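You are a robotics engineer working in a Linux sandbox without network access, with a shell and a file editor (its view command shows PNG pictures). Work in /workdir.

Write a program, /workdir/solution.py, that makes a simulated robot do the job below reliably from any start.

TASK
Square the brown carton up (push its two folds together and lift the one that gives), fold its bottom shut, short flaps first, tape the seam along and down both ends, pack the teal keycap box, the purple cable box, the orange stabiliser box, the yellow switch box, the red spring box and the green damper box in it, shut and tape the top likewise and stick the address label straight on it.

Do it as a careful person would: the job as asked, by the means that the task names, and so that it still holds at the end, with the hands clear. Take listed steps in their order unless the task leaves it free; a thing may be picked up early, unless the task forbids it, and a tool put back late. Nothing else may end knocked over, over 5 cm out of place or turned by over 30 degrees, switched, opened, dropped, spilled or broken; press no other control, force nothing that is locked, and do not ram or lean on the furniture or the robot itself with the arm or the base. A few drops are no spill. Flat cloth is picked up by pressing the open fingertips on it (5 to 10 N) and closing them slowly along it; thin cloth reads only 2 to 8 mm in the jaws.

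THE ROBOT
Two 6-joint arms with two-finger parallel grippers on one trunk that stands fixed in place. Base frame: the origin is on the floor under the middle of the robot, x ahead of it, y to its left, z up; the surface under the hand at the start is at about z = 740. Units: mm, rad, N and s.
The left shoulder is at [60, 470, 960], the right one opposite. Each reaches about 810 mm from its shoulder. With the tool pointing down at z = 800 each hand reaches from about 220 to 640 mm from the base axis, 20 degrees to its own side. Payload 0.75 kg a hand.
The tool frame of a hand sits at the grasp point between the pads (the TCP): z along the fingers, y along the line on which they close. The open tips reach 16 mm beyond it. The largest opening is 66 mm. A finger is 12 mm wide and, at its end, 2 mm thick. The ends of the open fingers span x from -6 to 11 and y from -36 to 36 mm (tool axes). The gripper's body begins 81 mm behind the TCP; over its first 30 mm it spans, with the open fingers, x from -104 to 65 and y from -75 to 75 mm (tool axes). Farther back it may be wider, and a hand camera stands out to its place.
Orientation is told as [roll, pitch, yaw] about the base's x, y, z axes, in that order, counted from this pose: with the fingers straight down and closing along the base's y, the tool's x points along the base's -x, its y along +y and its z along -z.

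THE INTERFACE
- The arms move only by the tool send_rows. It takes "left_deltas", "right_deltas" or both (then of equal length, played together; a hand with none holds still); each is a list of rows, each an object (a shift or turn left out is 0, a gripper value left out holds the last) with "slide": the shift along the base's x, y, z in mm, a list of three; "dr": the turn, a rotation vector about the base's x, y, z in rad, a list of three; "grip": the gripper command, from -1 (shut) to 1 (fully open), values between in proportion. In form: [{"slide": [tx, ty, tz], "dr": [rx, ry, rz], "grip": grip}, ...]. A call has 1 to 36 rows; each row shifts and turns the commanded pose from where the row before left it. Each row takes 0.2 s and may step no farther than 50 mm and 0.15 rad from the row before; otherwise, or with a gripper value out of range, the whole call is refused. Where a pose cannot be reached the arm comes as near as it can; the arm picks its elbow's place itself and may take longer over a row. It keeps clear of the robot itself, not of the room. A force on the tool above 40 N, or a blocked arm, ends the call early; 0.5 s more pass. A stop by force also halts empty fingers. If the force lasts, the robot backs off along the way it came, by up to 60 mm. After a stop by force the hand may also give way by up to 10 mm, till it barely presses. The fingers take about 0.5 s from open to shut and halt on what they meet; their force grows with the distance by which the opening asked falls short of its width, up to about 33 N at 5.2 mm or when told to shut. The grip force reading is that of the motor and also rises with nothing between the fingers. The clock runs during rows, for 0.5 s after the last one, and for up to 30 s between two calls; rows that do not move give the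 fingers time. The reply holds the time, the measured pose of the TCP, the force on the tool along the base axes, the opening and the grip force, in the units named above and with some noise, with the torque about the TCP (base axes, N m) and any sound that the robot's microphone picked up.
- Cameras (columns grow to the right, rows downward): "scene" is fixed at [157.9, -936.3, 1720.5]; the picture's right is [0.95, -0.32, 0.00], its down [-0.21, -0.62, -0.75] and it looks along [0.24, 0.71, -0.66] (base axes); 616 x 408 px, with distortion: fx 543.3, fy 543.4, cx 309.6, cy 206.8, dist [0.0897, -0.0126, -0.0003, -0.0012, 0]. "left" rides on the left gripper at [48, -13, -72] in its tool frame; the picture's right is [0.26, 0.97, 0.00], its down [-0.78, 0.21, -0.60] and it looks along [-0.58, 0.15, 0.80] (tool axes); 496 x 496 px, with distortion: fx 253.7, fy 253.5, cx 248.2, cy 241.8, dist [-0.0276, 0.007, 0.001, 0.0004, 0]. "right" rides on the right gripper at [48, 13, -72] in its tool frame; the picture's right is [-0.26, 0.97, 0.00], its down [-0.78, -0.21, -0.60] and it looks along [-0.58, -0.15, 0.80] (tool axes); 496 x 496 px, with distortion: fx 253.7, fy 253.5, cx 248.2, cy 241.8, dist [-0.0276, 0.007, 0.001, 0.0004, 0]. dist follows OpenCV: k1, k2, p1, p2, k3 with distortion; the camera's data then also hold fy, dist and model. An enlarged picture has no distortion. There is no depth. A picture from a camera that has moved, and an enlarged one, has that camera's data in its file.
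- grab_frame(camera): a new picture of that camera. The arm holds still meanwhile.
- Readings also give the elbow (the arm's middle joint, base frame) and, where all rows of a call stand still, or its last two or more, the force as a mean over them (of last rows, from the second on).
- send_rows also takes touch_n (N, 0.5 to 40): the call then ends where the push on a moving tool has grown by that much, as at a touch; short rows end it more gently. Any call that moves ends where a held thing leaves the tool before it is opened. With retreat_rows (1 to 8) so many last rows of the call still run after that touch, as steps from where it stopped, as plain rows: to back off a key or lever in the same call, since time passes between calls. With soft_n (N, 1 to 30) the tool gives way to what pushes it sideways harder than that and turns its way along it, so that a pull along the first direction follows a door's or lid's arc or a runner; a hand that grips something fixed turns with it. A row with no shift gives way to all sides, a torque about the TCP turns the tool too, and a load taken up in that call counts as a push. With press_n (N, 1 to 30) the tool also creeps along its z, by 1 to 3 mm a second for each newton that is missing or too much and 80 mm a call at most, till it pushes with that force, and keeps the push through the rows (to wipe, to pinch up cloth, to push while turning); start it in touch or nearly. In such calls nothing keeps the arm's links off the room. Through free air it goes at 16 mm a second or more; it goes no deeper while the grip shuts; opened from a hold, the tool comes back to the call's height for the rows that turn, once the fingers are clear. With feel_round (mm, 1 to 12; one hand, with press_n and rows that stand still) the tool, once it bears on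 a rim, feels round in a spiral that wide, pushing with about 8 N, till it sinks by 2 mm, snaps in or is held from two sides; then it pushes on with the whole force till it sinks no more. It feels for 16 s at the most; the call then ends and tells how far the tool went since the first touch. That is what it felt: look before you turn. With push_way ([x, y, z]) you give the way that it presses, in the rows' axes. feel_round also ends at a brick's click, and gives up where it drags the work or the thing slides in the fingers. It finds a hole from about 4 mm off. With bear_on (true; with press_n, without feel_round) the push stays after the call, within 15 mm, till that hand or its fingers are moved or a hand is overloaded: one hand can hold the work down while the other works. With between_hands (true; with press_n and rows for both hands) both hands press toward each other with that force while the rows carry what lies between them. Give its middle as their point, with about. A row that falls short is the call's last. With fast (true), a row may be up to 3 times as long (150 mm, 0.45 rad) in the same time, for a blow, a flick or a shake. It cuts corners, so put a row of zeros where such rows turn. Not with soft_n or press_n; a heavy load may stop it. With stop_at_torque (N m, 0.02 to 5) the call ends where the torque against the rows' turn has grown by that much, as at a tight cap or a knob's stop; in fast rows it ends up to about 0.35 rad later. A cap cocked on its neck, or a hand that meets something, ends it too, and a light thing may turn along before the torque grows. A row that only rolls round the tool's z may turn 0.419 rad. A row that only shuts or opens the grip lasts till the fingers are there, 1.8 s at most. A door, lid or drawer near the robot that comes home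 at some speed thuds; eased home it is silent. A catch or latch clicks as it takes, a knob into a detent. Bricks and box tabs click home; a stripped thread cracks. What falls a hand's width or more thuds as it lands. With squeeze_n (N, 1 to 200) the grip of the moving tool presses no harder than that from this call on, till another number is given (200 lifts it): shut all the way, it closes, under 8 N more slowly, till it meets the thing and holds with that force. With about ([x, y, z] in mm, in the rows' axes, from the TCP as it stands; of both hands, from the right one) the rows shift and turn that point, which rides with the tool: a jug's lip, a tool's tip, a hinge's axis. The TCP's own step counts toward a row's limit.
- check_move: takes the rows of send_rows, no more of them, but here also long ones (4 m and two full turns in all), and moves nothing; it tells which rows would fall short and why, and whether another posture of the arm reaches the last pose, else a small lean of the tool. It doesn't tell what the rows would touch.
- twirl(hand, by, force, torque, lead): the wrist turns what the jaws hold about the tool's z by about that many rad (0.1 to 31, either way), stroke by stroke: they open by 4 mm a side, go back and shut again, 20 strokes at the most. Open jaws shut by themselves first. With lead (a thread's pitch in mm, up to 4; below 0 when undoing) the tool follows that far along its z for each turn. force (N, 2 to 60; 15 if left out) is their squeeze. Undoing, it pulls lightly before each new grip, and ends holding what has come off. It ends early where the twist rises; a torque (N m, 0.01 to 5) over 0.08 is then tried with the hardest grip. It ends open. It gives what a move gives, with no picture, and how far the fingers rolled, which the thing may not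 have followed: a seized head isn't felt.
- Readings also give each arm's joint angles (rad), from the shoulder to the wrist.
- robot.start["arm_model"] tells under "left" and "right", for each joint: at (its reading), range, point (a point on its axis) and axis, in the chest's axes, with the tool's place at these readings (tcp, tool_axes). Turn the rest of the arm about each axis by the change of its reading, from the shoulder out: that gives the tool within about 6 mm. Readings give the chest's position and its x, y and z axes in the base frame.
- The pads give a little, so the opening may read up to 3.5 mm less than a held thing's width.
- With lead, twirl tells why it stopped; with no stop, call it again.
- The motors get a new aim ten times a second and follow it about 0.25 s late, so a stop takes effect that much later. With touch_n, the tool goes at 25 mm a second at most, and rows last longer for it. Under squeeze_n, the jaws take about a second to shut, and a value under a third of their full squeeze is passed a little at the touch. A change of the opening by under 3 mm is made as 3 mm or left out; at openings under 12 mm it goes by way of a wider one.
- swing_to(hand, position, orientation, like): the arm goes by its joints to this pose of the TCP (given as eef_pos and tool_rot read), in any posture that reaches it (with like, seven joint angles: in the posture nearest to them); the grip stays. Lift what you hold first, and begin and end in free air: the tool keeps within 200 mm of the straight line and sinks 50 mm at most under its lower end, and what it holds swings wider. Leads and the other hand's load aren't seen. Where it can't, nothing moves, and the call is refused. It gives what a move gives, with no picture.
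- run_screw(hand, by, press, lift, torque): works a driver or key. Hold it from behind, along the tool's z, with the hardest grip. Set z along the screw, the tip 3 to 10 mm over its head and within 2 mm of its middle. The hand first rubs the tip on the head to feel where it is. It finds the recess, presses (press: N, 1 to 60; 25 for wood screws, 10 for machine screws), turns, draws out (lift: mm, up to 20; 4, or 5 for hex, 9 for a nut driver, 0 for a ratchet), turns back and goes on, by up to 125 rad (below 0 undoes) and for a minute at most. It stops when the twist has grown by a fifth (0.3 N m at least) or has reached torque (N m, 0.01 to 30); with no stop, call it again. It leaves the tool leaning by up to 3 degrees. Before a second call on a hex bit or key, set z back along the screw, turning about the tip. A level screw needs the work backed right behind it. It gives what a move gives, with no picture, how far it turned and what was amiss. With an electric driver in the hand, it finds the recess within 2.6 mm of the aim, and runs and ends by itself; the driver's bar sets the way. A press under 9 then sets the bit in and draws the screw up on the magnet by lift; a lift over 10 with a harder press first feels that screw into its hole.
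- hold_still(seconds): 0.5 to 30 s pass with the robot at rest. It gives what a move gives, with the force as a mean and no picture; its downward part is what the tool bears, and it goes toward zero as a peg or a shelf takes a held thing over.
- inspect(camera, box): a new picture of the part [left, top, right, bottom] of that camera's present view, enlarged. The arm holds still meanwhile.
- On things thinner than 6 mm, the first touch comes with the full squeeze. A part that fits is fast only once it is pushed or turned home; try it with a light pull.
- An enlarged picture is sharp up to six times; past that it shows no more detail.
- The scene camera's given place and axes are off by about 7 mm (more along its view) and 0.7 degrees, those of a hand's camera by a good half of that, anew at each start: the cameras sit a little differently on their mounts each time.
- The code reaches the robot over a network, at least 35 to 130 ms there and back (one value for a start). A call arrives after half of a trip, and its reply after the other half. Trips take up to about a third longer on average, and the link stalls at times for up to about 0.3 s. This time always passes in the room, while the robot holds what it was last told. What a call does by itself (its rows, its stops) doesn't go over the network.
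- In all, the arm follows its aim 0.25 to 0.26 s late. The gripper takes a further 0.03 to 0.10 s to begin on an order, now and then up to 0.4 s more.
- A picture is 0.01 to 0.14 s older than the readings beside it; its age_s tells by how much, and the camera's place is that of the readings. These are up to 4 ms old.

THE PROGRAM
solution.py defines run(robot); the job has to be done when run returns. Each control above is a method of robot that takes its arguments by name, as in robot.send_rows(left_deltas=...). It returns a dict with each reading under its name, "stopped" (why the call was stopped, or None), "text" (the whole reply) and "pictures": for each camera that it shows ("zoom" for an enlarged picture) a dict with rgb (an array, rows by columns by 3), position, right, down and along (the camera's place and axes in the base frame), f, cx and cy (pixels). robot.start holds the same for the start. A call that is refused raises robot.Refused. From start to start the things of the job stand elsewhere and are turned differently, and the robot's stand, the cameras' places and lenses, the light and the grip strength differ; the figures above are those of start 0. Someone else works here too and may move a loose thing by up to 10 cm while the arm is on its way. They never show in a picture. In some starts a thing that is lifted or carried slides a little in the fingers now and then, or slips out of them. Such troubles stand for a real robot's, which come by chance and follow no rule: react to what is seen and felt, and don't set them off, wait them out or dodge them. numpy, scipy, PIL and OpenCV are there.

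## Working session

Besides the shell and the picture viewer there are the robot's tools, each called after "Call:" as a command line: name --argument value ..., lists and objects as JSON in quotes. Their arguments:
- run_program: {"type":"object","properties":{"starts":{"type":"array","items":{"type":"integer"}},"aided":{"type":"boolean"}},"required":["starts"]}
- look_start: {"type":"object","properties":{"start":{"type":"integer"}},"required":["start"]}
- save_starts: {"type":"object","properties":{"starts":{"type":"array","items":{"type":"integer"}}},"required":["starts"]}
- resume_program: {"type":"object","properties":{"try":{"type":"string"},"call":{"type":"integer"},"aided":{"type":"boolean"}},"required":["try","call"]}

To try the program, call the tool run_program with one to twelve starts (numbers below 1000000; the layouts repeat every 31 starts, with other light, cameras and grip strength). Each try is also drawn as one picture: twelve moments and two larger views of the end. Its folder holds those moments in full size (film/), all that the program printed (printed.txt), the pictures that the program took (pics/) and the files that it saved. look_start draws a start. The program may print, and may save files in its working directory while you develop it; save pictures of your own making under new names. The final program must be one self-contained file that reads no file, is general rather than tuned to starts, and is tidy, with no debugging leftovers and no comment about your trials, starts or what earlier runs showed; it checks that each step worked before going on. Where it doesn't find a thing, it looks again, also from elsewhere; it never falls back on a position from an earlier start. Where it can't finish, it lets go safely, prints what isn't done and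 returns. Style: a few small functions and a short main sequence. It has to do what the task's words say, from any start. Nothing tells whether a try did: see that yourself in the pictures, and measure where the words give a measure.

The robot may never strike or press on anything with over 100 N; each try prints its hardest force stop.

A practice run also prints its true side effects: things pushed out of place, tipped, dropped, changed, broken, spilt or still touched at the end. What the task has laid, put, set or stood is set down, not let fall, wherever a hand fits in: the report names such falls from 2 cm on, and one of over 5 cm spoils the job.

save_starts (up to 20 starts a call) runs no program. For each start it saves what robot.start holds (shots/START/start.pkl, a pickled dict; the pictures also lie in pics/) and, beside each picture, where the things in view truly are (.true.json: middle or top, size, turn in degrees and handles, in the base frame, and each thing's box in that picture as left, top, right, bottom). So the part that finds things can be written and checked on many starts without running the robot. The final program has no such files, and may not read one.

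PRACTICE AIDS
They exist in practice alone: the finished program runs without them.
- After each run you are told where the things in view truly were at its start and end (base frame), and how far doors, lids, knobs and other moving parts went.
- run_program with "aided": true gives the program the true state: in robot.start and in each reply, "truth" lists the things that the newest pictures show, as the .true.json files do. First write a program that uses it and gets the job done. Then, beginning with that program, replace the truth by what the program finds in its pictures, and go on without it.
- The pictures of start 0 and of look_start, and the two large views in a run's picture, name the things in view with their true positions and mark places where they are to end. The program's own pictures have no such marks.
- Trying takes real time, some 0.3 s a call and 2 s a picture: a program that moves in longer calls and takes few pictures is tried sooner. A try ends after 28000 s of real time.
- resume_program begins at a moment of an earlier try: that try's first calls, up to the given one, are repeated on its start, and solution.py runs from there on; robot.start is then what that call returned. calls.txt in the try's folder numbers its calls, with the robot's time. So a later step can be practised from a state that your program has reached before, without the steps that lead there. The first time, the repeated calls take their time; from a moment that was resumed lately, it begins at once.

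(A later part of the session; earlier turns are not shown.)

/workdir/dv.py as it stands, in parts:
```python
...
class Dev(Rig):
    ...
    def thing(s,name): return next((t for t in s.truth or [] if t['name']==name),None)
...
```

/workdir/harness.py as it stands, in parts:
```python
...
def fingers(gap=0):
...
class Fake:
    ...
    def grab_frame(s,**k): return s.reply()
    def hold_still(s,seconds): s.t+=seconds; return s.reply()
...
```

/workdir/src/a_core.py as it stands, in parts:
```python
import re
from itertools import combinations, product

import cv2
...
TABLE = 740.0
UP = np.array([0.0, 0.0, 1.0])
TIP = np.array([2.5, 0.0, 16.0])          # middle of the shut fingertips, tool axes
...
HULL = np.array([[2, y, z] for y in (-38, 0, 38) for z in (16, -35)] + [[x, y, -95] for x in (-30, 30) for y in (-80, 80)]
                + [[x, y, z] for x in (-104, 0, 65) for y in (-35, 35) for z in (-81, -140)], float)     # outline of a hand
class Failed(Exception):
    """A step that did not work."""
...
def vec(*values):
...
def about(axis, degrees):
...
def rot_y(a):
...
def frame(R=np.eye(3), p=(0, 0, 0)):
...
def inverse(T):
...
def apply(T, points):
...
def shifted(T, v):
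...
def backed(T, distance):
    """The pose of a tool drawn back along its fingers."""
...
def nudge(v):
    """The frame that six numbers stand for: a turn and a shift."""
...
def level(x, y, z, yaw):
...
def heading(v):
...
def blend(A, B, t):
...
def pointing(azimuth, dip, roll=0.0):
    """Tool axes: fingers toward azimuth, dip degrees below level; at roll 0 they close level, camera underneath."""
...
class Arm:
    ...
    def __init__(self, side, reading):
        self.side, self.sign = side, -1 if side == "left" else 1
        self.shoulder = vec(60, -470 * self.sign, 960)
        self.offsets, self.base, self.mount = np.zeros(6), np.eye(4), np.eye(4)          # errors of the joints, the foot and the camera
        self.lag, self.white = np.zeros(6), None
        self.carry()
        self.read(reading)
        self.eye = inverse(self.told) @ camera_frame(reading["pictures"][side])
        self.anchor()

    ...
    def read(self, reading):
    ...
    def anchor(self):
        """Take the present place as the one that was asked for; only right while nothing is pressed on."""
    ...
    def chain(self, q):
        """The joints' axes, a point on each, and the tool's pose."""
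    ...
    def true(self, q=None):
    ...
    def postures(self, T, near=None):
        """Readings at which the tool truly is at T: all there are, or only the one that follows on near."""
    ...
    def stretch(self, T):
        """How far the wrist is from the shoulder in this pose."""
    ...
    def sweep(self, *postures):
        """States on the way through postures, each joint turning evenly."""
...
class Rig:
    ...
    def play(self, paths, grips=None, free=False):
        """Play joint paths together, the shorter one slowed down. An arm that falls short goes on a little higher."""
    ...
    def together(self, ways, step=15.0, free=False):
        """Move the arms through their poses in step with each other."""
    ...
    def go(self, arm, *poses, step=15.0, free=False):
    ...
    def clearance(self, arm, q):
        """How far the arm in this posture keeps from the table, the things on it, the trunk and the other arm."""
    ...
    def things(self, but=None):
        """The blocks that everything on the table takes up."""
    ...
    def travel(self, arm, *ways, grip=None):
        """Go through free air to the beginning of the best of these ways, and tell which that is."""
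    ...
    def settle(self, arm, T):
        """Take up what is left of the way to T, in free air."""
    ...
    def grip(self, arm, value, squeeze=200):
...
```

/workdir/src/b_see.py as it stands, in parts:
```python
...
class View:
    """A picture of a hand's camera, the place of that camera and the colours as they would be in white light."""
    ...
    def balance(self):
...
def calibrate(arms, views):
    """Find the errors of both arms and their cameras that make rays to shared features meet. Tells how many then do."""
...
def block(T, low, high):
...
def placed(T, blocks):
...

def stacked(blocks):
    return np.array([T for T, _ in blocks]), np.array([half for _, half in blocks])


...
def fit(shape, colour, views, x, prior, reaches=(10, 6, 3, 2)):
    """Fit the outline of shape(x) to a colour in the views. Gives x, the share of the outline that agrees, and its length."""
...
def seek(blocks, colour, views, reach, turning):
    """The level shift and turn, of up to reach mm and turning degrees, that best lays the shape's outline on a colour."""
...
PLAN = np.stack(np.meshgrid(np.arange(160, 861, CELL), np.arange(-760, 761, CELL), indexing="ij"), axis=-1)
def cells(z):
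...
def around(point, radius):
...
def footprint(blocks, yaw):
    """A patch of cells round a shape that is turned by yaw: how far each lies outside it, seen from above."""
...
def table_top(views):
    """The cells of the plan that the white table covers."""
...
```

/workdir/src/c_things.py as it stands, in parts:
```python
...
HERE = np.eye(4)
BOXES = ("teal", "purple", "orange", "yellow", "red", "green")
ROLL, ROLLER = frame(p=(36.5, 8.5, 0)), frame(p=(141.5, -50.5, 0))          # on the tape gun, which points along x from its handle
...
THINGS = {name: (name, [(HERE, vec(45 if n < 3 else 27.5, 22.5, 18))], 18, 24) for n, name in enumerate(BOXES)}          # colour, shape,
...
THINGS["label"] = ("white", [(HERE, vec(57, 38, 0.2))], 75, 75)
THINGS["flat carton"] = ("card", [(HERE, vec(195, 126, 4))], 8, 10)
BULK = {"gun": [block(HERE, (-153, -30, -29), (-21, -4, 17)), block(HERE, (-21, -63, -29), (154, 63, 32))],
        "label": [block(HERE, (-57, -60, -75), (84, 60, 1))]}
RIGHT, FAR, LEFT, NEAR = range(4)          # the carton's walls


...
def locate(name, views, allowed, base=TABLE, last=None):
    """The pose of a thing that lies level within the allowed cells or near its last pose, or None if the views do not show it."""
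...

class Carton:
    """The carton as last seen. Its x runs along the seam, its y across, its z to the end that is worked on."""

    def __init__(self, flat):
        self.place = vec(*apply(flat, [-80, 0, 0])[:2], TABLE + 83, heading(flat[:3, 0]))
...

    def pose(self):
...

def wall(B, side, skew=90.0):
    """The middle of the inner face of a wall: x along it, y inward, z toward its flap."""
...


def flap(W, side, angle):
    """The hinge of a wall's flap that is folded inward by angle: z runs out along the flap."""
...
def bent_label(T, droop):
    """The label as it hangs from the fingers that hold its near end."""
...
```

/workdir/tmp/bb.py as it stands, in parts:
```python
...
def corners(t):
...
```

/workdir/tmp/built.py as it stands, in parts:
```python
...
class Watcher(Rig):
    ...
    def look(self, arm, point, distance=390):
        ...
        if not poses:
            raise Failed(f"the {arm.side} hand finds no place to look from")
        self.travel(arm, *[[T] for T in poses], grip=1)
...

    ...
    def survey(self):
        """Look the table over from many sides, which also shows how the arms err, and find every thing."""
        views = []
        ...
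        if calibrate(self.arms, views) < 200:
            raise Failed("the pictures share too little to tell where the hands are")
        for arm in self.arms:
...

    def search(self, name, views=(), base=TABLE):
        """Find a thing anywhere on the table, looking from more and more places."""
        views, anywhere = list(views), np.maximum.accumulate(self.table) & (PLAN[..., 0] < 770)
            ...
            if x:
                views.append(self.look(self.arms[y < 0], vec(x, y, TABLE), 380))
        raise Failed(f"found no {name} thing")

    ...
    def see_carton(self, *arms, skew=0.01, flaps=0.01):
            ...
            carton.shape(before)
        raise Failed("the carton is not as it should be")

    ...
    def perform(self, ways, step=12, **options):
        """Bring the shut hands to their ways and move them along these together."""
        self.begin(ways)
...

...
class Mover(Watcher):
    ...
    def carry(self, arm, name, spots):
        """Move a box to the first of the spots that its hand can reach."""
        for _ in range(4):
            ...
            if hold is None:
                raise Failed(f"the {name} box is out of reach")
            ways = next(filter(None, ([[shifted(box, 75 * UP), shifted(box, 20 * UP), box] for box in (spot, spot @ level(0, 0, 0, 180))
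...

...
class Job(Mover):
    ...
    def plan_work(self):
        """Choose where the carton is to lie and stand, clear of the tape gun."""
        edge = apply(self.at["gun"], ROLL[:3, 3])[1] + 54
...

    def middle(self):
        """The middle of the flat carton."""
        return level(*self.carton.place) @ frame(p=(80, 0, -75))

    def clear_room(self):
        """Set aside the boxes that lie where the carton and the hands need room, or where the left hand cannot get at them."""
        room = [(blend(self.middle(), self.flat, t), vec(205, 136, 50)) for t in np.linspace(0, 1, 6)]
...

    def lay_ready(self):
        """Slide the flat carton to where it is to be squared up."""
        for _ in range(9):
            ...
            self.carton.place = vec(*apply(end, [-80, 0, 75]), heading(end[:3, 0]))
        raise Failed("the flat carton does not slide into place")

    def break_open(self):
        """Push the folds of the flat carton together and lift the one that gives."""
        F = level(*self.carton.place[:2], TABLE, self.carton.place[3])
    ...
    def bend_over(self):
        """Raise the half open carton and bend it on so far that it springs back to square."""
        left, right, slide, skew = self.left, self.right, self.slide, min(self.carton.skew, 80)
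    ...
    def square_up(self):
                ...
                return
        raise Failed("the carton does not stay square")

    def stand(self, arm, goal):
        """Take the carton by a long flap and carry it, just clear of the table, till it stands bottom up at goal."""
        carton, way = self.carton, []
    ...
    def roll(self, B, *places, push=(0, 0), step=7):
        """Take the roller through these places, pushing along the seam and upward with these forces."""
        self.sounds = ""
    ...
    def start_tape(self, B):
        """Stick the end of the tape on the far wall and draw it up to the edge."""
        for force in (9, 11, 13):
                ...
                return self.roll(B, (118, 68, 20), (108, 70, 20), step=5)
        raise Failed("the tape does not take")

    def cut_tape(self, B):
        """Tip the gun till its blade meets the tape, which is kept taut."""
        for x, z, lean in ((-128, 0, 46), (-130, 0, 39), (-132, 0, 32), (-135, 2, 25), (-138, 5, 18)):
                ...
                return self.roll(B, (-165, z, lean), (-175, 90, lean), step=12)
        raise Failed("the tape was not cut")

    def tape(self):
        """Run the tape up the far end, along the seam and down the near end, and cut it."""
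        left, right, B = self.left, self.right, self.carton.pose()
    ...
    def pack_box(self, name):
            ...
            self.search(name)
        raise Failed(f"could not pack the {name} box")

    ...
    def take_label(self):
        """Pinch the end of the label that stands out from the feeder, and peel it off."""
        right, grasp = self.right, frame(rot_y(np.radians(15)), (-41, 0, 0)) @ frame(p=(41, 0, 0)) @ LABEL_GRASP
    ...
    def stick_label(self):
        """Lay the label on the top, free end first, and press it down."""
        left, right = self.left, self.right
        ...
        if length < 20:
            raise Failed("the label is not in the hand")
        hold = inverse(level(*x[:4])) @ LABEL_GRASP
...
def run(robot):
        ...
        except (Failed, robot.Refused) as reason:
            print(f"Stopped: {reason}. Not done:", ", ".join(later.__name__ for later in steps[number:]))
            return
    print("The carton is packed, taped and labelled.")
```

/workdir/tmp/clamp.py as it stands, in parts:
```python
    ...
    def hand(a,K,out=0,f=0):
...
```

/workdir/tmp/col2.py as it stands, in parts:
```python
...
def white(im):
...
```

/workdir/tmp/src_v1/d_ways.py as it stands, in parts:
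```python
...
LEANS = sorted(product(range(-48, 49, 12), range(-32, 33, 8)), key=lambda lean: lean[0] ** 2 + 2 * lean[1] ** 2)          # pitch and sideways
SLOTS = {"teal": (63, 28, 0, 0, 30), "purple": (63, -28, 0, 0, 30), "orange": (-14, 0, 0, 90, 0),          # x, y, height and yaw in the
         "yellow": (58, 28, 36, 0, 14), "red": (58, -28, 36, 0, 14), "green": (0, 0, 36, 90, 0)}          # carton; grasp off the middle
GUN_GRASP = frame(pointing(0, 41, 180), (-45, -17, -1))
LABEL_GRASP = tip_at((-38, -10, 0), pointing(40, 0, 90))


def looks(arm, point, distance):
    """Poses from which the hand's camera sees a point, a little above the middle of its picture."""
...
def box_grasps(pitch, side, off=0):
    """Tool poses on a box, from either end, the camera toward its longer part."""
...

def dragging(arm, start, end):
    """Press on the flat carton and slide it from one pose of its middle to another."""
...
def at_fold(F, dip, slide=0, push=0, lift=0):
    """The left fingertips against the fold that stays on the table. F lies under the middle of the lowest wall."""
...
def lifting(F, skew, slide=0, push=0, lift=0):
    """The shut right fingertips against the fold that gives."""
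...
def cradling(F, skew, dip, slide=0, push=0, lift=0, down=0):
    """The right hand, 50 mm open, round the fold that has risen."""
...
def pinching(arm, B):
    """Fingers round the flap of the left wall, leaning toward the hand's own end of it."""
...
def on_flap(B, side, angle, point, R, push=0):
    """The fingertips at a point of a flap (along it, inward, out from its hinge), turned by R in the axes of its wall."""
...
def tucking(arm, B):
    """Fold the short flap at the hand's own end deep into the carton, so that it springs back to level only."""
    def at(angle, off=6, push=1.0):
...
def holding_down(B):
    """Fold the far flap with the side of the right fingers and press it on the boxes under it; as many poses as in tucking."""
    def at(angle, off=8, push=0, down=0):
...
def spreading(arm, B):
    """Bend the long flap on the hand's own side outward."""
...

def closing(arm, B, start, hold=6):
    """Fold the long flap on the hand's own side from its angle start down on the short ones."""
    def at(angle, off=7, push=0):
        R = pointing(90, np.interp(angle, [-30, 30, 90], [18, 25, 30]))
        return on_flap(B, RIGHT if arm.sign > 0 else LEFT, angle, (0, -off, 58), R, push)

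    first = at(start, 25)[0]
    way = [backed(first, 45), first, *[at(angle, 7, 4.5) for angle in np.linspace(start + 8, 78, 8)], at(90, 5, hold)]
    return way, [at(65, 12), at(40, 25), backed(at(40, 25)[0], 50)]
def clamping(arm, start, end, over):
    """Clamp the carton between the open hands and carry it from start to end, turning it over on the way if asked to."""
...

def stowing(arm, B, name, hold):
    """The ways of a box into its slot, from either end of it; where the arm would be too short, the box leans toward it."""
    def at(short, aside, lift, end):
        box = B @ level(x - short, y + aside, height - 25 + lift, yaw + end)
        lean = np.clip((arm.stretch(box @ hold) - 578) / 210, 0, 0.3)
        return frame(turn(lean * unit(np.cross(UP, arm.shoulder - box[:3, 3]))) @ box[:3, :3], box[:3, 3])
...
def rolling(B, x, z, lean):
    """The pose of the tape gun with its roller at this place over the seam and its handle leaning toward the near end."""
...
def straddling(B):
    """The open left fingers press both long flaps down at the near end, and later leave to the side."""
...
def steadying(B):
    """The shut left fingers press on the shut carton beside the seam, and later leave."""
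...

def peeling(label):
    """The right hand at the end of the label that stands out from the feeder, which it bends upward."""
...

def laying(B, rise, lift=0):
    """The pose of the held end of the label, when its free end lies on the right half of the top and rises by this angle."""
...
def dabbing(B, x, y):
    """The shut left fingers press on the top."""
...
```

```bash
cd /workdir && python3 - <<'E'
p='src/c_things.py'; s=open(p).read()
a=s.index("class Carton"); b=s.index("def wall(")
s=s[:a]+'''class Carton(NamedTuple):
    """A state of the carton. Its x runs along the seam, its y across, its z to the end that is worked on."""
    place: np.ndarray          # x, y, z and yaw
    tilt: float = 90.0
    skew: float = 2.2          # the angle between two walls
    flaps: np.ndarray = np.zeros(4)
    under: float = 0.0         # the angle of the flaps at the other end

    def pose(self):
        return level(*self.place) @ frame(about([1, 0, 0], self.tilt))

    def moved(self, T, **changes):
        return self._replace(place=vec(*T[:3, 3], heading(T[:3, 0])), **changes)

    def folded(self, sides, angle):
        return self._replace(flaps=np.where(np.isin(range(4), sides), angle, self.flaps))

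    def stands_at(self, T, mm, degrees):
        return np.linalg.norm(self.place[:2] - T[:2, 3]) < mm and abs(heading(T[:3, :3].T @ self.pose()[:3, 0])) < degrees

    def blocks(self):
        blocks = []
        for side in range(4):
            W, (width, height) = wall(self.pose(), side, self.skew), ((115, 48), (80, 44))[side % 2]
            blocks += [block(W, (-width, -3, -height), (width, 0, height)),
                       block(flap(W, side, self.flaps[side]), (2 - width, -3, 0), (width - 2, 0, 80)),
                       block(flap(W @ frame(rot_y(np.pi)), side, self.under), (2 - width, -3, 0), (width - 2, 0, 80))]
        return blocks

    def bulk(self):
        points = apply(inverse(self.pose()), corners(self.blocks()))
        return block(self.pose(), points.min(axis=0), points.max(axis=0))

    def match(self, views):
        """Fit it to the views. Gives the share of its outline that agrees, and the fitted carton."""
        def state(x):
            return self._replace(place=x[:4], skew=x[4], flaps=x[5:])

        skew = 0.01 if self.skew < 5 else 15 if self.tilt else 1.5 if self.under else 3.5
        flaps = np.where((self.flaps > 88) | (self.tilt > 0), 0.01, [12, 2, 12, 2])
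        x, share, length = fit(lambda x: state(x).blocks(), "card", views, np.r_[self.place, self.skew, self.flaps],
                               np.r_[20, 20, 1.5, 10, skew, flaps], (20, 12, 7, 4, 2))
        return share * (length > 40), state(x)


'''+s[b:]
s=s.replace('''RIGHT, FAR, LEFT, NEAR = range(4)          # the carton's walls
''','''LOADS = {"gun": (4.4, (20, 0, 0), ROLLER[:3, 3]), **dict.fromkeys(BOXES, (1.0, (0, 0, 0), (0, 0, 0)))}          # weight, its centre, where it pushes
RIGHT, FAR, LEFT, NEAR = range(4)          # the carton's walls
LONG, SHORT = [RIGHT, LEFT], [FAR, NEAR]
''')
open(p,'w').write(s)
p='src/b_see.py'; s=open(p).read()
s=s.replace('''def stacked(blocks):''','''def corners(blocks):
    return np.concatenate([apply(T, half * list(product((-1, 1), repeat=3))) for T, half in blocks])


def stacked(blocks):''')
open(p,'w').write(s)
p='src/a_core.py'; s=open(p).read()
s=s.replace("from itertools import combinations, product\n","from itertools import chain, combinations, product\nfrom typing import NamedTuple\n")
open(p,'w').write(s)
E
cat > src/e_job.py <<'E'
from d_ways import *


# ---------------------------------------------------------------- the job

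LOOKOUTS = np.radians([[33, 12, 75, 21, 104, 90], [31, 6, 81, 48, 75, 61], [51, -2, 89, 3, 67, 118], [68, 1, 113, -19, 61, 71],
                       [22, 3, 76, -7, 96, -40], [-9, -21, 104, 0, 98, -29], [-23, -36, 137, 70, 75, 21]])
REST = np.radians([10, -30, 105, 0, 75, 0])
PACKING = level(368, 38, TABLE + 50, -15)          # where the open carton is within reach for packing and for taping


def require(condition, complaint):
    if not condition:
        raise Failed(complaint)


class Watcher(Rig):
    """The robot and what it knows of the things before it. A thing that is not among the obstacles is held or lost."""

    def __init__(self, robot):
        super().__init__(robot)
        self.at, self.table, self.carton, self.outcomes = {}, None, None, []

    def view(self, arm):
        return View(self.robot.grab_frame(camera=arm.side)["pictures"][arm.side], arm)

    def look(self, arm, point, distance=390):
        poses = [T for T in looks(arm, point, distance) if any(self.clearance(arm, q) > 30 for q in arm.postures(T))]
        require(poses, f"the {arm.side} hand finds no place to look from")
        self.travel(arm, *[[T] for T in poses], grip=None if arm.holds else 1)
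        return self.view(arm)

    def rest(self, arm):
        self.travel(arm, [arm.true(REST)])

    def note(self, name, pose):
        self.at[name], self.obstacles[name] = pose, placed(pose, bulk(name))
        return pose

    def survey(self):
        """Look the table over from many sides, which also shows how the arms err, and find every thing."""
        views = []
        for q in LOOKOUTS:
            self.play({arm: arm.sweep(q) for arm in self.arms}, free=True)
            views += [self.view(arm) for arm in self.arms]
        require(calibrate(self.arms, views) > 200, "the pictures share too little to tell where the hands are")
        for arm in self.arms:
            arm.white = np.median([view.white / view.white[1] for view in views if view.arm is arm], axis=0)
        for view in views:
            view.balance()
        self.table = table_top(views)
        too_high = np.median([self.search(name, views)[2, 3] - THINGS[name][2] - TABLE for name in (*BOXES, "gun")])
        for arm in self.arms:
            arm.base = shifted(arm.base, -too_high * UP)
        for view in views:
            view.place()
        for name in THINGS:
            self.search(name, views)
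        flat, _ = self.at.pop("flat carton"), self.obstacles.pop("flat carton")
        cartons = [Carton(None).moved(flat @ level(0, 0, 0, yaw) @ frame(p=(-80, 0, 75))) for yaw in (0, 180)]
        self.adopt(max((carton.match(views) for carton in cartons), key=lambda found: found[0])[1])

    def search(self, name, views=()):
        """Find a thing anywhere on the table, looking from more and more places."""
        views, anywhere = list(views), np.maximum.accumulate(self.table) & (PLAN[..., 0] < 770)
        places = [self.at[name][:2, 3]] * (name in self.at) + [(480, 330), (480, -330), (450, 60), (450, -60), (330, 420), (620, 380), (400, -480)]
        while True:
            pose = locate(name, views, anywhere, TABLE, self.at.get(name)) if views else None
            if pose is not None:
                return self.note(name, pose)
            require(places, f"found no {name} thing")
            x, y = places.pop(0)
            views.append(self.look(self.arms[int(y < 0)], vec(x, y, TABLE), 380))

    def recheck(self, arm, name):
        """Look at a thing from where the hand is, and make sure that it has not been moved."""
        before, _ = self.at[name], self.obstacles.pop(name)
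        pose = locate(name, [self.view(arm)], around(before[:3, 3], 130), before[2, 3] - THINGS[name][2], before)
        require(pose is not None, f"the {name} thing is gone")
        self.note(name, pose)
        require(np.linalg.norm(pose[:3, 3] - before[:3, 3]) < 18 and pose[:3, 0] @ before[:3, 0] > 0.98, f"the {name} thing has been moved")

    def adopt(self, carton):
        self.carton, self.outcomes, self.obstacles["carton"] = carton, [], [carton.bulk()]

    def see_carton(self, *arms):
        """Look at the carton, and tell from the pictures whether it is as before or one of the outcomes of the last move."""
        options = self.outcomes + [self.carton]
        self.obstacles["carton"] = [options[0].bulk()]
        for distance in (390, 470, 330):
            views = [self.look(arm, options[0].bulk()[0][:3, 3], distance) for arm in arms or self.arms]
            found = [carton.match(views) for carton in options]
            if max(share for share, _ in found) < 0.6:
                found += [carton.moved(seek(carton.blocks(), "card", views, 120, 35) @ carton.pose()).match(views) for carton in options]
            share, carton = max(found, key=lambda option: option[0])
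            if share > 0.55:
                self.adopt(carton)
                return carton
        raise Failed("the carton is not as it should be")

    def hold(self, arm, name, hold):
        arm.carry(name, hold, corners(bulk(name)), *LOADS[name])

    def seat(self, arm):
        """Measure how the held thing sits in the hand."""
        view, name = self.view(arm), arm.holds
        tool = view.pose @ inverse(arm.eye @ arm.mount)
        x, _, length = fit(lambda x: placed(tool @ nudge(x) @ inverse(arm.hold), THINGS[name][1]), "cool" if name == "gun" else name,
                           [view], np.zeros(6), [0.02, 0.1, 0.02, 8, 2, 8], (30, 20, 10, 5, 3))
        if length > 35:
            self.hold(arm, name, arm.hold @ inverse(nudge(x)))

    def perform(self, ways, step=12, free=False):
        """Bring the shut hands to their ways and move them along these together."""
        for arm, way in ways.items():
            self.travel(arm, way, grip=-1)
        self.together(ways, step, free)

    def wait(self, seconds):
        self.robot.hold_still(seconds=seconds)


class Mover(Watcher):
    """Takes things and puts them down."""

    def approach(self, arm, name, holds, far, near, grip=1):
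        """Bring the open hand to a thing in the best of these grasps, looking on the way, and give that grasp."""
        hold = holds[self.travel(arm, *[[backed(self.at[name] @ H, back) for back in (far, 0)] for H in holds], grip=grip)]
        for _ in range(2):
            self.recheck(arm, name)
            self.settle(arm, backed(self.at[name] @ hold, near))
        self.go(arm, self.at[name] @ hold, step=10)
        return hold

    def take(self, arm, name, holds, seated=None):
        """Pick a box or the tape gun up. seated: the grasp that results, if the thing rights itself in the fingers."""
        far, near, squeeze, least, most = (100, 50, 200, 17, 27) if name == "gun" else (60, 36, 20, 30, 50)
        hold = self.approach(arm, name, holds, far, near)
        del self.obstacles[name]
        require(least < self.grip(arm, -1, squeeze) < most, f"the fingers missed the {name} thing")
        self.hold(arm, name, hold if seated is None else seated)
        self.go(arm, shifted(self.at[name] @ hold, (far + 15) * UP), step=12, free=True)
        require(arm.gap > least, f"the {name} thing slipped")

    def put(self, arm, *ways):
        """Carry the held thing along the best of these ways of its own and set it down at the end."""
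        name, way = arm.holds, ways[self.travel(arm, *[[pose @ arm.hold for pose in way] for way in ways])]
        require(arm.gap > 17, f"the {name} thing slipped")
        self.seat(arm)
        tools = [pose @ arm.hold for pose in way]
        self.go(arm, *tools[1:-1], free=True)
        self.go(arm, (tools[-1], -(2 + 0.7 * arm.weight) * UP), step=7)
        arm.carry()
        self.grip(arm, 0.6)
        self.note(name, way[-1])
        self.go(arm, backed(tools[-1], 55), *tools[-3::-1], free=True)

    def put_back(self, arm):
        name = arm.holds
        self.put(arm, *(lowering(self.gun_place)[:1] if name == "gun" else lowering(self.at[name])))

    def let_go(self):
        """Draw the hands clear of whatever they touch, and put back what they hold."""
        for arm in self.arms:
            if arm.holds not in LOADS or arm.gap < 17:
                if arm.holds or 0.8 < arm.gap < 40:
                    self.grip(arm, arm.gap / 33 - 0.4)
                arm.carry()
                arm.anchor()
                if self.clearance(arm, arm.q) < 25:
                    T = shifted(backed(arm.true(), 45), 5 * UP)
                    self.go(arm, T, shifted(T, 70 * UP), free=True)
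        for arm in self.arms:
            if arm.holds:
                self.put_back(arm)

    def can_hold(self, arm, name, T, more=()):
        """Whether the open hand can be at T, with nothing but the named thing near it."""
        return (max(arm.stretch(T), arm.stretch(backed(T, 60))) < 590 and bool(arm.postures(T))
                and distance(self.things(name) + list(more), apply(T, HULL)).min() > 2)

    def grasps(self, arm, name, box, leans=LEANS, off=0, more=()):
        """The leans in which the arm can take a box, the most upright first, each with the tool's poses on the box."""
        for lean in leans:
            holds = [H for H in box_grasps(*lean, off) if self.can_hold(arm, name, box @ H, more)]
            if holds:
                yield lean, holds

    def carry(self, arm, name, spots):
        """Move a box to the first of the spots that its hand can reach."""
        options = list(self.grasps(arm, name, self.at[name]))
        for spot in spots:
            for (pitch, _), holds in options:
                seated = box_grasps(pitch, 0)[0]
                ways = [way for way in lowering(spot) if self.can_hold(arm, name, way[-1] @ seated) and arm.stretch(way[0] @ seated) < 610]
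                if ways:
                    self.take(arm, name, holds, seated)
                    return self.put(arm, *ways)
        raise Failed(f"there is no room within reach for the {name} box")

    def free_spots(self, name, room, standing, leans):
        """Places on the table, outside the room that the work needs, from which the left hand can take a box."""
        half, others = THINGS[name][1][0][1], self.things(name)
        gaps = distance([(T, size + 999 * UP) for T, size in others + room], cells(TABLE).reshape(-1, 3)).reshape(self.table.shape)
        found = []
        for yaw in (90, 0, 45, 135):
            needed = footprint([(HERE, half), (HERE, vec(12, 36, 1))], yaw) < 8
            fits = cv2.erode(((gaps > 0) & self.table).astype(np.uint8), needed.astype(np.uint8), borderValue=0)[::2, ::2]
            found += [(x - 2 * y + 15 * (yaw != 90), level(x, y, TABLE + half[2], yaw)) for x, y in PLAN[::2, ::2][fits > 0] if x > 285 and y > 0]
        for _, spot in sorted(found, key=lambda option: option[0]):
            if any(self.grasps(self.left, name, spot, leans, SLOTS[name][4], standing)):
                yield spot


class Job(Mover):
    """The steps of the task. Each can be begun again after a mishap."""

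    def recover(self):
        """Get the hands clear and find out anew where things are."""
        self.let_go()
        if self.carton is not None:
            self.see_carton()
            for name in set(self.at) - set(self.obstacles):
                self.search(name)

    def plan_work(self):
        """Choose where the carton is to lie and stand, clear of the tape gun."""
        edge = apply(self.at["gun"], ROLL[:3, 3])[1] + 54
        fold = max(edge + 50, -250)
        self.flat, self.slide, self.gun_place = level(400, fold + 195, TABLE + 8, -90), max(65, fold + 215), None
        self.standing = level(385, max(15, edge + 138), TABLE + 129, -90)
        self.taping = level(385 - 0.6 * max(0, edge + 147), max(-20, edge + 127), TABLE + 129, -22)

    def middle(self):
        """The middle of the flat carton."""
        return level(*self.carton.place) @ frame(p=(80, 0, -75))

    def clear_room(self):
        """Set aside the boxes that lie where the carton and the hands need room, or where the left hand cannot get at them."""
        left, standing = self.left, [block(PACKING, (-125, -155, -50), (125, 155, 130))]
        room = [(blend(self.middle(), self.flat, t), vec(205, 136, 50)) for t in np.linspace(0, 1, 6)] + standing
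        room += [block(self.flat, (-345, -48, -50), (0, 48, 50)), block(self.flat, (self.slide - 330, -110, -50), (0, 110, 50)),
                 block(PACKING, (-40, 0, -50), (40, 245, 50))]
        for name in sorted(BOXES, key=lambda name: -self.at[name][1, 3]):
            if not any(self.grasps(left, name, self.at[name])):
                spot = apply(self.middle(), np.clip(apply(inverse(self.middle()), [380, 30, 0]), [-140, -70, 22], [140, 70, 22]))
                self.carry(self.right, name, [level(*spot, yaw) for yaw in (45, 20, 70, 0, 90, 135)])
                self.rest(self.right)
            if distance(room, corners(self.obstacles[name])).min() < 0 or not any(self.grasps(left, name, self.at[name], more=standing)):
                self.carry(left, name, chain(*[self.free_spots(name, room, standing, leans) for leans in (LEANS[:1], LEANS[:25])]))

    def lay_ready(self):
        """Slide the flat carton to where it is to be squared up."""
        for _ in range(9):
            if self.carton.stands_at(self.flat @ frame(p=(-80, 0, 0)), 14, 5):
                return
            start = self.middle()
            turning = np.clip(heading(start[:3, :3].T @ self.flat[:3, 0]), -40, 40)
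            end = level(*self.flat[:2, 3], start[2, 3], self.carton.place[3] + turning)
            self.outcomes = [self.carton.moved(end @ frame(p=(-80, 0, 75)))]
            self.perform({arm: dragging(arm, start, end) for arm in self.arms}, 15, free=True)
            self.see_carton()
        raise Failed("the flat carton does not slide into place")

    def break_open(self):
        """Push the folds of the flat carton together and lift the one that gives."""
        left, right, F = self.left, self.right, level(*self.carton.place[:2], TABLE, self.carton.place[3]) @ frame(p=(-10, 0, 0))
        steps = [(2, 0, 55), (2, 8, 55), (12, 10, 55), (13, 22, 55), (20, 18, 55), (32, 10, 55), (50, 5, 50), (70, 4, 46), (85, 4, 43)]
        self.outcomes = [self.carton.moved(shifted(F, 83 * UP), skew=skew) for skew in (32, 60)]
        self.perform({left: [at_fold(F, 55, lift=45), at_fold(F, 55, lift=3), *[at_fold(F, dip, 0, push) for _, push, dip in steps]],
                      right: [lifting(F, 2, 24, lift=45), lifting(F, 2, 24), *[lifting(F, skew, 0, push) for skew, push, _ in steps]]}, 7)
        self.wait(3)
        self.go(right, *[lifting(F, skew, 0, 2) for skew in (75, 60)], lifting(F, 45, 15), lifting(F, 32, 30), free=True)
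        self.go(left, at_fold(F, 50, -15, lift=5), at_fold(F, 55, -30, lift=60), free=True)

    def bend_over(self):
        """Raise the half open carton and bend it on so far that it springs back to square."""
        left, right, skew = self.left, self.right, min(self.carton.skew, 80)
        F = level(*self.carton.place[:2], TABLE, self.carton.place[3])
        slide = max(0, self.slide + 80 + apply(inverse(F), self.flat[:3, 3])[0] - 160)
        steps = [(max(a, skew), part * slide) for a, part in ((0, 0), (45, 0), (62, 0), (70, 0), (82, 0.3), (92, 1))]
        ways = {left: [at_fold(F, 55, -14, lift=45), at_fold(F, 55, -14, lift=4), *[at_fold(F, 60 - a / 5.5, x, 4, 4 + (a > 65)) for a, x in steps]],
                right: [cradling(F, skew, 65, 25, lift=50), cradling(F, skew, 65, 25),
                        *[cradling(F, a, np.interp(a, [70, 92], [65, 60]), x, 4) for a, x in steps]]}
        beyond = [cradling(F, skew, 58, slide, 2, down=down) for skew, down in ((97, 12), (110, 11), (125, 9), (135, 7))]
        self.outcomes = [self.carton.moved(F @ frame(p=(x, 0, 83)), skew=skew) for x, skew in ((slide + 15, 90), (slide, 55), (slide / 2, 50))]
        self.travel(left, ways[left], grip=-1)
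        self.travel(right, ways[right] + beyond, grip=0.515)
        right.carry(point=TIP + [0, 25, 0])
        self.together(ways, 10)
        self.go(right, beyond[0], step=6)
        self.go(left, at_fold(F, 45, slide - 35, lift=30), at_fold(F, 60, slide - 200, lift=120), step=25, free=True)
        self.go(right, *beyond[1:], step=8)
        self.wait(5)
        self.go(right, *[cradling(F, skew, 58, slide, down=1) for skew in (125, 110, 95)], cradling(F, 85, 55, slide + 20, lift=45), free=True)
        right.carry()

    def square_up(self):
        for _ in range(5):
            if abs(self.carton.skew - 90) < 8:
                return
            if self.carton.skew < 15:
                self.lay_ready()
                self.break_open()
            else:
                self.bend_over()
            self.see_carton()
        raise Failed("the carton does not stay square")

    def stand(self, arm, goal):
        """Take the carton by a long flap and carry it, just clear of the table, till it stands bottom up at goal."""
        carton, way = self.carton, []
        for t in np.linspace(0, 1, 9):
            tilt, T = carton.tilt * (1 - t), blend(level(*carton.place), goal, t)
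            T[2, 3] = TABLE + 12 + 129 * np.cos(np.radians(tilt)) + 83 * np.sin(np.radians(tilt))
            way.append(pinching(arm, T @ frame(about([1, 0, 0], tilt))))
        T, self.outcomes = pinching(arm, carton.pose()), [carton.moved(goal, tilt=0)]
        self.travel(arm, [shifted(backed(T, 50), 12 * UP), T] + way, grip=0.4)
        self.settle(arm, shifted(backed(T, 42), 9 * UP))
        self.go(arm, backed(T, 22), T, step=12)
        require(0.8 < self.grip(arm, -1) < 7, "the fingers missed the flap")
        self.go(arm, *way)
        self.go(arm, pinching(arm, goal), step=6)
        self.grip(arm, 0.2)
        self.settle(arm, backed(arm.true(), 70))
        require(self.see_carton().stands_at(goal, 25, 12) and self.carton.tilt == 0, "the carton does not stand at its place")

    def stand_up(self):
        if self.carton.tilt:
            self.stand(self.right, self.standing)

    def expect_folds(self, sides, angle):
        self.outcomes = [self.carton.folded(some, angle) for some in (sides, sides[:1], sides[1:])]

    def fold(self, ways, sides, angle):
        """Bend two flaps at once, hold them till the creases have set, and see that they spring back to about this angle."""
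        self.expect_folds(sides, angle)
        self.perform({arm: way for arm, (way, _) in ways.items()})
        self.wait(5)
        self.together({arm: back for arm, (_, back) in ways.items()}, free=True)
        require(np.abs(self.see_carton().flaps[sides] - angle).max() < 22, "a flap is not folded")

    def fold_short_flaps(self):
        self.fold({arm: tucking(arm, self.carton.pose()) for arm in self.arms}, SHORT, 92)

    def fold_long_flaps(self):
        if self.carton.flaps[LEFT] < 20 and not self.carton.stands_at(self.taping, 15, 8):
            self.rest(self.right)
            self.stand(self.left, self.taping)
        self.fold({arm: closing(arm, self.carton) for arm in self.arms}, LONG, 50)

    def roll(self, B, *places, push=(0, 0), step=7):
        """Take the roller through these places, pushing along the seam and upward with these forces."""
        self.sounds = ""
        self.go(self.right, *[(rolling(B, *place) @ self.right.hold, B[:3, [0, 2]] @ push) for place in places], step=step)

    def start_tape(self, B):
        """Stick the end of the tape on the far wall and draw it up to the edge."""
        for force in (9, 11, 13):
            self.roll(B, (160, 40, 15), (150, 5, 5), (138, 0, 5), step=12)
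            self.roll(B, (128, 0, 5), (128, 40, 12), push=(-force, 0), step=4)
            if "rip" in self.sounds:
                return self.roll(B, (118, 68, 20), (108, 70, 20), step=5)
        raise Failed("the tape does not take")

    def cut_tape(self, B):
        """Tip the gun till its blade meets the tape, which is kept taut."""
        for x, z, lean in ((-128, 0, 46), (-130, 0, 39), (-132, 0, 32), (-135, 2, 25), (-138, 5, 18)):
            self.roll(B, (x, z, lean), push=(11, -1))
            if "snap" in self.sounds:
                return self.roll(B, (-165, z, lean), (-175, 90, lean), step=12)
        raise Failed("the tape was not cut")

    def tape(self):
        """Run the tape up the far end, along the seam and down the near end, and cut it."""
        left, right, place = self.left, self.right, PACKING if self.carton.under else self.taping
        if not self.carton.stands_at(place, 22, 9):
            self.move_carton(place)
        try:
            self.take(right, "gun", [GUN_GRASP])
        finally:
            if self.gun_place is None and right.holds:
                self.gun_place = self.at["gun"]
        self.seat(right)
        B = self.see_carton(left).pose()
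        way, aside = straddling(B)
        self.travel(left, way + aside, grip=1)
        self.settle(left, way[0][0])
        self.go(left, *way[1:], step=8)
        self.outcomes = [self.carton.folded(LONG, 90)]
        self.obstacles["carton"] = [self.outcomes[0].bulk()]
        self.travel(right, [rolling(B, *place) @ right.hold for place in
                            ((160, 95, 30), (160, 40, 15), (150, 5, 5), (115, 65, 15), (0, 65, 15), (-115, 65, 45), (-130, -10, 55), (-130, -10, 30))])
        self.seat(right)
        self.start_tape(B)
        self.roll(B, (108, 63, 20), (-5, 63, 15), push=(0, -12))
        self.go(left, *aside, step=12)
        way, back = steadying(B)
        self.travel(left, way, grip=-1)
        self.go(left, *way[1:], step=10)
        self.roll(B, (-105, 63, 45), push=(0, -12))
        self.roll(B, (-130, 60, 52), push=(0, -6))
        self.roll(B, (-135, 36, 54))
        self.roll(B, (-128, 36, 54), (-128, 3, 53), push=(12, -1), step=5)
        self.cut_tape(B)
        self.go(left, *back, free=True)
        self.rest(left)
        self.put_back(right)
        require(self.see_carton().flaps[LONG].min() > 80, "the tape does not hold the flaps down")

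    def move_carton(self, goal, over=False):
        """Carry the carton to goal between the open hands."""
        carton = self.carton
        ways = {arm: clamping(arm, carton.pose(), goal, over) for arm in self.arms}
        self.outcomes = [carton.moved(goal, skew=180 - carton.skew, flaps=np.zeros(4), under=90) if over else carton.moved(goal)]
        for arm, (way, back) in ways.items():
            self.travel(arm, way + back, grip=0.7)
        self.together({arm: way for arm, (way, _) in ways.items()}, 18)
        self.together({arm: back for arm, (_, back) in ways.items()}, 8, free=True)
        self.see_carton()

    def turn_over(self):
        if not self.carton.under:
            self.move_carton(PACKING, over=True)
        require(self.carton.under, "the carton is not turned over")
        if not self.carton.stands_at(PACKING, 15, 7):
            self.move_carton(PACKING)

    def spread_flaps(self):
        self.fold({arm: spreading(arm, self.carton.pose()) for arm in self.arms}, LONG, -57)

    def pack(self, name):
        left, off, standing = self.left, SLOTS[name][4], self.obstacles["carton"]
        if not any(self.grasps(left, name, self.at[name], LEANS[:1], off)):
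            self.carry(left, name, self.free_spots(name, standing, standing, LEANS[:1]))
        _, holds = next(self.grasps(left, name, self.at[name], LEANS[:1], off), (None, None))
        require(holds, f"the {name} box is out of reach")
        self.take(left, name, holds, box_grasps(0, 0, off)[0])
        self.put(left, *stowing(left, self.see_carton(self.right).pose(), name))

    def shut_top(self):
        """Fold the short flaps, and hold the far one down till a long flap lies on it."""
        left, right, B = self.left, self.right, self.see_carton().pose()
        if self.carton.flaps[LEFT] > 20:
            return self.fold({arm: closing(arm, self.carton) for arm in self.arms}, LONG, 50)
        way, back = tucking(left, B)
        self.perform({left: way[:1] + way, right: holding_down(B)})
        self.wait(5)
        self.go(left, *back, free=True)
        self.adopt(self.carton.folded(SHORT, 92))
        self.expect_folds(LONG, 50)
        way, back = closing(left, self.carton)
        self.perform({left: way})
        T = holding_down(B)[-1][0]
        self.go(right, T, backed(T, 110), free=True)
        other, away = closing(right, self.carton)
        self.perform({right: other})
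        self.wait(5)
        self.together({left: back, right: away}, free=True)
        require(self.see_carton().flaps[LONG].min() > 25, "a long flap is not folded")

    def take_label(self):
        """Pinch the end of the label that stands out from the feeder, and peel it off."""
        right = self.right
        self.approach(right, "label", [PEELING], 60, 42, 0.6)
        T, out = self.at["label"] @ PEELING, -self.at["label"][:3, 0]
        self.grip(right, -1)
        self.go(right, *[shifted(T, back * out + lift * UP) for back, lift in ((0, 15), (15, 45), (30, 120))], step=6, free=True)
        right.carry("label", LABEL_GRASP, [[50, y, -30] for y in (-38, 38)], 0, (-38, 0, 0), (-38, 0, 0))

    def stick_label(self):
        """Lay the label on the top, free end first, and press it down."""
        left, right, B = self.left, self.right, self.carton.pose()
        self.take_label()
        hover, press = laying(B, 42, 15), dabbing(B, 45, -38)
        self.travel(left, [backed(press[0][0], 130), *press], grip=1)
        self.travel(right, [laying(B, rise, lift) @ LABEL_GRASP for rise, lift in ((42, 40), (42, 15), (0, 0))])
        self.go(right, hover @ LABEL_GRASP, free=True)
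        x, _, length = fit(lambda x: bent_label(hover @ level(*x[:4]), x[4]), "white", [self.view(left)], [0, 0, 0, 0, 12], [4, 4, 1.5, 6, 8])
        require(length > 20, "the label is not in the hand")
        hold = inverse(level(*x[:4])) @ LABEL_GRASP
        self.go(right, *[laying(B, rise) @ hold for rise in (42, 32, 21, 10, 0)], step=6)
        self.grip(left, -1)
        self.go(left, *press[:3], step=8)
        self.grip(right, -0.65)
        right.carry()
        T = laying(B, 0) @ hold
        self.go(right, backed(T, 32), shifted(backed(T, 45), 70 * UP), step=8, free=True)
        self.rest(right)
        self.go(left, press[3])

    def smooth_label(self):
        """Press the label down all over, and see that it lies straight."""
        left, B = self.left, self.carton.pose()
        self.perform({left: [step for x in (22, -16, 60) for y in (-38, -14, -62) for step in dabbing(B, x, y)]}, 10)
        self.settle(left, backed(left.true(), 80))
        middle = apply(B, [22, -38, 52])
        label = locate("label", [self.look(left, middle, 300)], around(middle, 40), middle[2] - 75, level(*middle, self.carton.place[3]))
        require(label is not None and label[:3, 0] @ B[:3, 0] > 0.99, "the label does not lie straight on the carton")
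        self.rest(left)


def attempt(job, step):
    """Do a step; after a mishap get clear, look again and begin it anew. Tells whether it is done."""
    for number in range(7):
        try:
            if number:
                job.recover()
            step()
            return True
        except (Failed, job.robot.Refused) as reason:
            print("Mishap:", reason)
    return False


def plan_of(job):
    return [("look round", job.survey), ("choose the places", job.plan_work), ("make room", job.clear_room),
            ("square the carton up", job.square_up), ("stand it on its top", job.stand_up),
            ("fold the short flaps", job.fold_short_flaps), ("fold the long flaps", job.fold_long_flaps), ("tape the bottom", job.tape),
            ("turn the carton over", job.turn_over), ("open it wide", job.spread_flaps),
            *[(f"pack the {name} box", lambda name=name: job.pack(name)) for name in BOXES],
            ("shut the top", job.shut_top), ("tape the top", job.tape),
            ("stick the label on", job.stick_label), ("smooth it down", job.smooth_label)]


def run(robot):
    job = Job(robot)
    steps = plan_of(job)
    for number, (_, step) in enumerate(steps):
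        if not attempt(job, step):
            with suppress(Failed, robot.Refused):
                job.let_go()
            print("Not done:", ", ".join(name for name, _ in steps[number:]))
            return
    print("The carton is packed, taped and labelled.")
E
python3 - <<'E'
def rep(a,b):
    global s
    assert a in s,a
    s=s.replace(a,b)
p='/workdir/src/a_core.py'; s=open(p).read()
rep("import re\n","import re\nfrom contextlib import suppress\n"); open(p,'w').write(s)
p='/workdir/src/d_ways.py'; s=open(p).read()
a=s.index("def peeling("); b=s.index("def laying(")
s=s[:a]+s[b:]
rep("pointing(40, 0, 90))\n","pointing(40, 0, 90))\nPEELING = frame(rot_y(np.radians(30)), (-25, 0, 0)) @ frame(p=(25, 0, 0)) @ LABEL_GRASP          # the label's end gets bent upward\n")
rep('''def dragging(''','''def lowering(spot):
    """The ways of a thing down on a spot, either way round."""
    return [[shifted(spot @ level(0, 0, 0, yaw), lift * UP) for lift in (85, 22, 0)] for yaw in (0, 180)]


def dragging(''')
rep('''def closing(arm, B, start, hold=6):
    """Fold the long flap on the hand's own side from its angle start down on the short ones."""''','''def closing(arm, carton):
    """Fold the long flap on the hand's own side down on the short ones."""''')
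rep("return on_flap(B, RIGHT if arm.sign > 0 else LEFT, angle, (0, -off, 58), R, push)\n\n","return on_flap(carton.pose(), side, angle, (0, -off, 58), R, push)\n\n    side = RIGHT if arm.sign > 0 else LEFT\n    start = carton.flaps[side]\n")
rep("at(90, 5, hold)","at(90, 5, 6)")
rep("def stowing(arm, B, name, hold):","def stowing(arm, B, name):")
rep("arm.stretch(box @ hold)","arm.stretch(box @ arm.hold)")
open(p,'w').write(s)
p='/workdir/src/e_job.py'; s=open(p).read()
rep("slide = max(0, self.slide + 80 + apply(inverse(F), self.flat[:3, 3])[0] - 160)","slide = max(0, self.slide - 80 + apply(inverse(F), self.flat[:3, 3])[0])")
open(p,'w').write(s)
E
```

```text
(no output)
```

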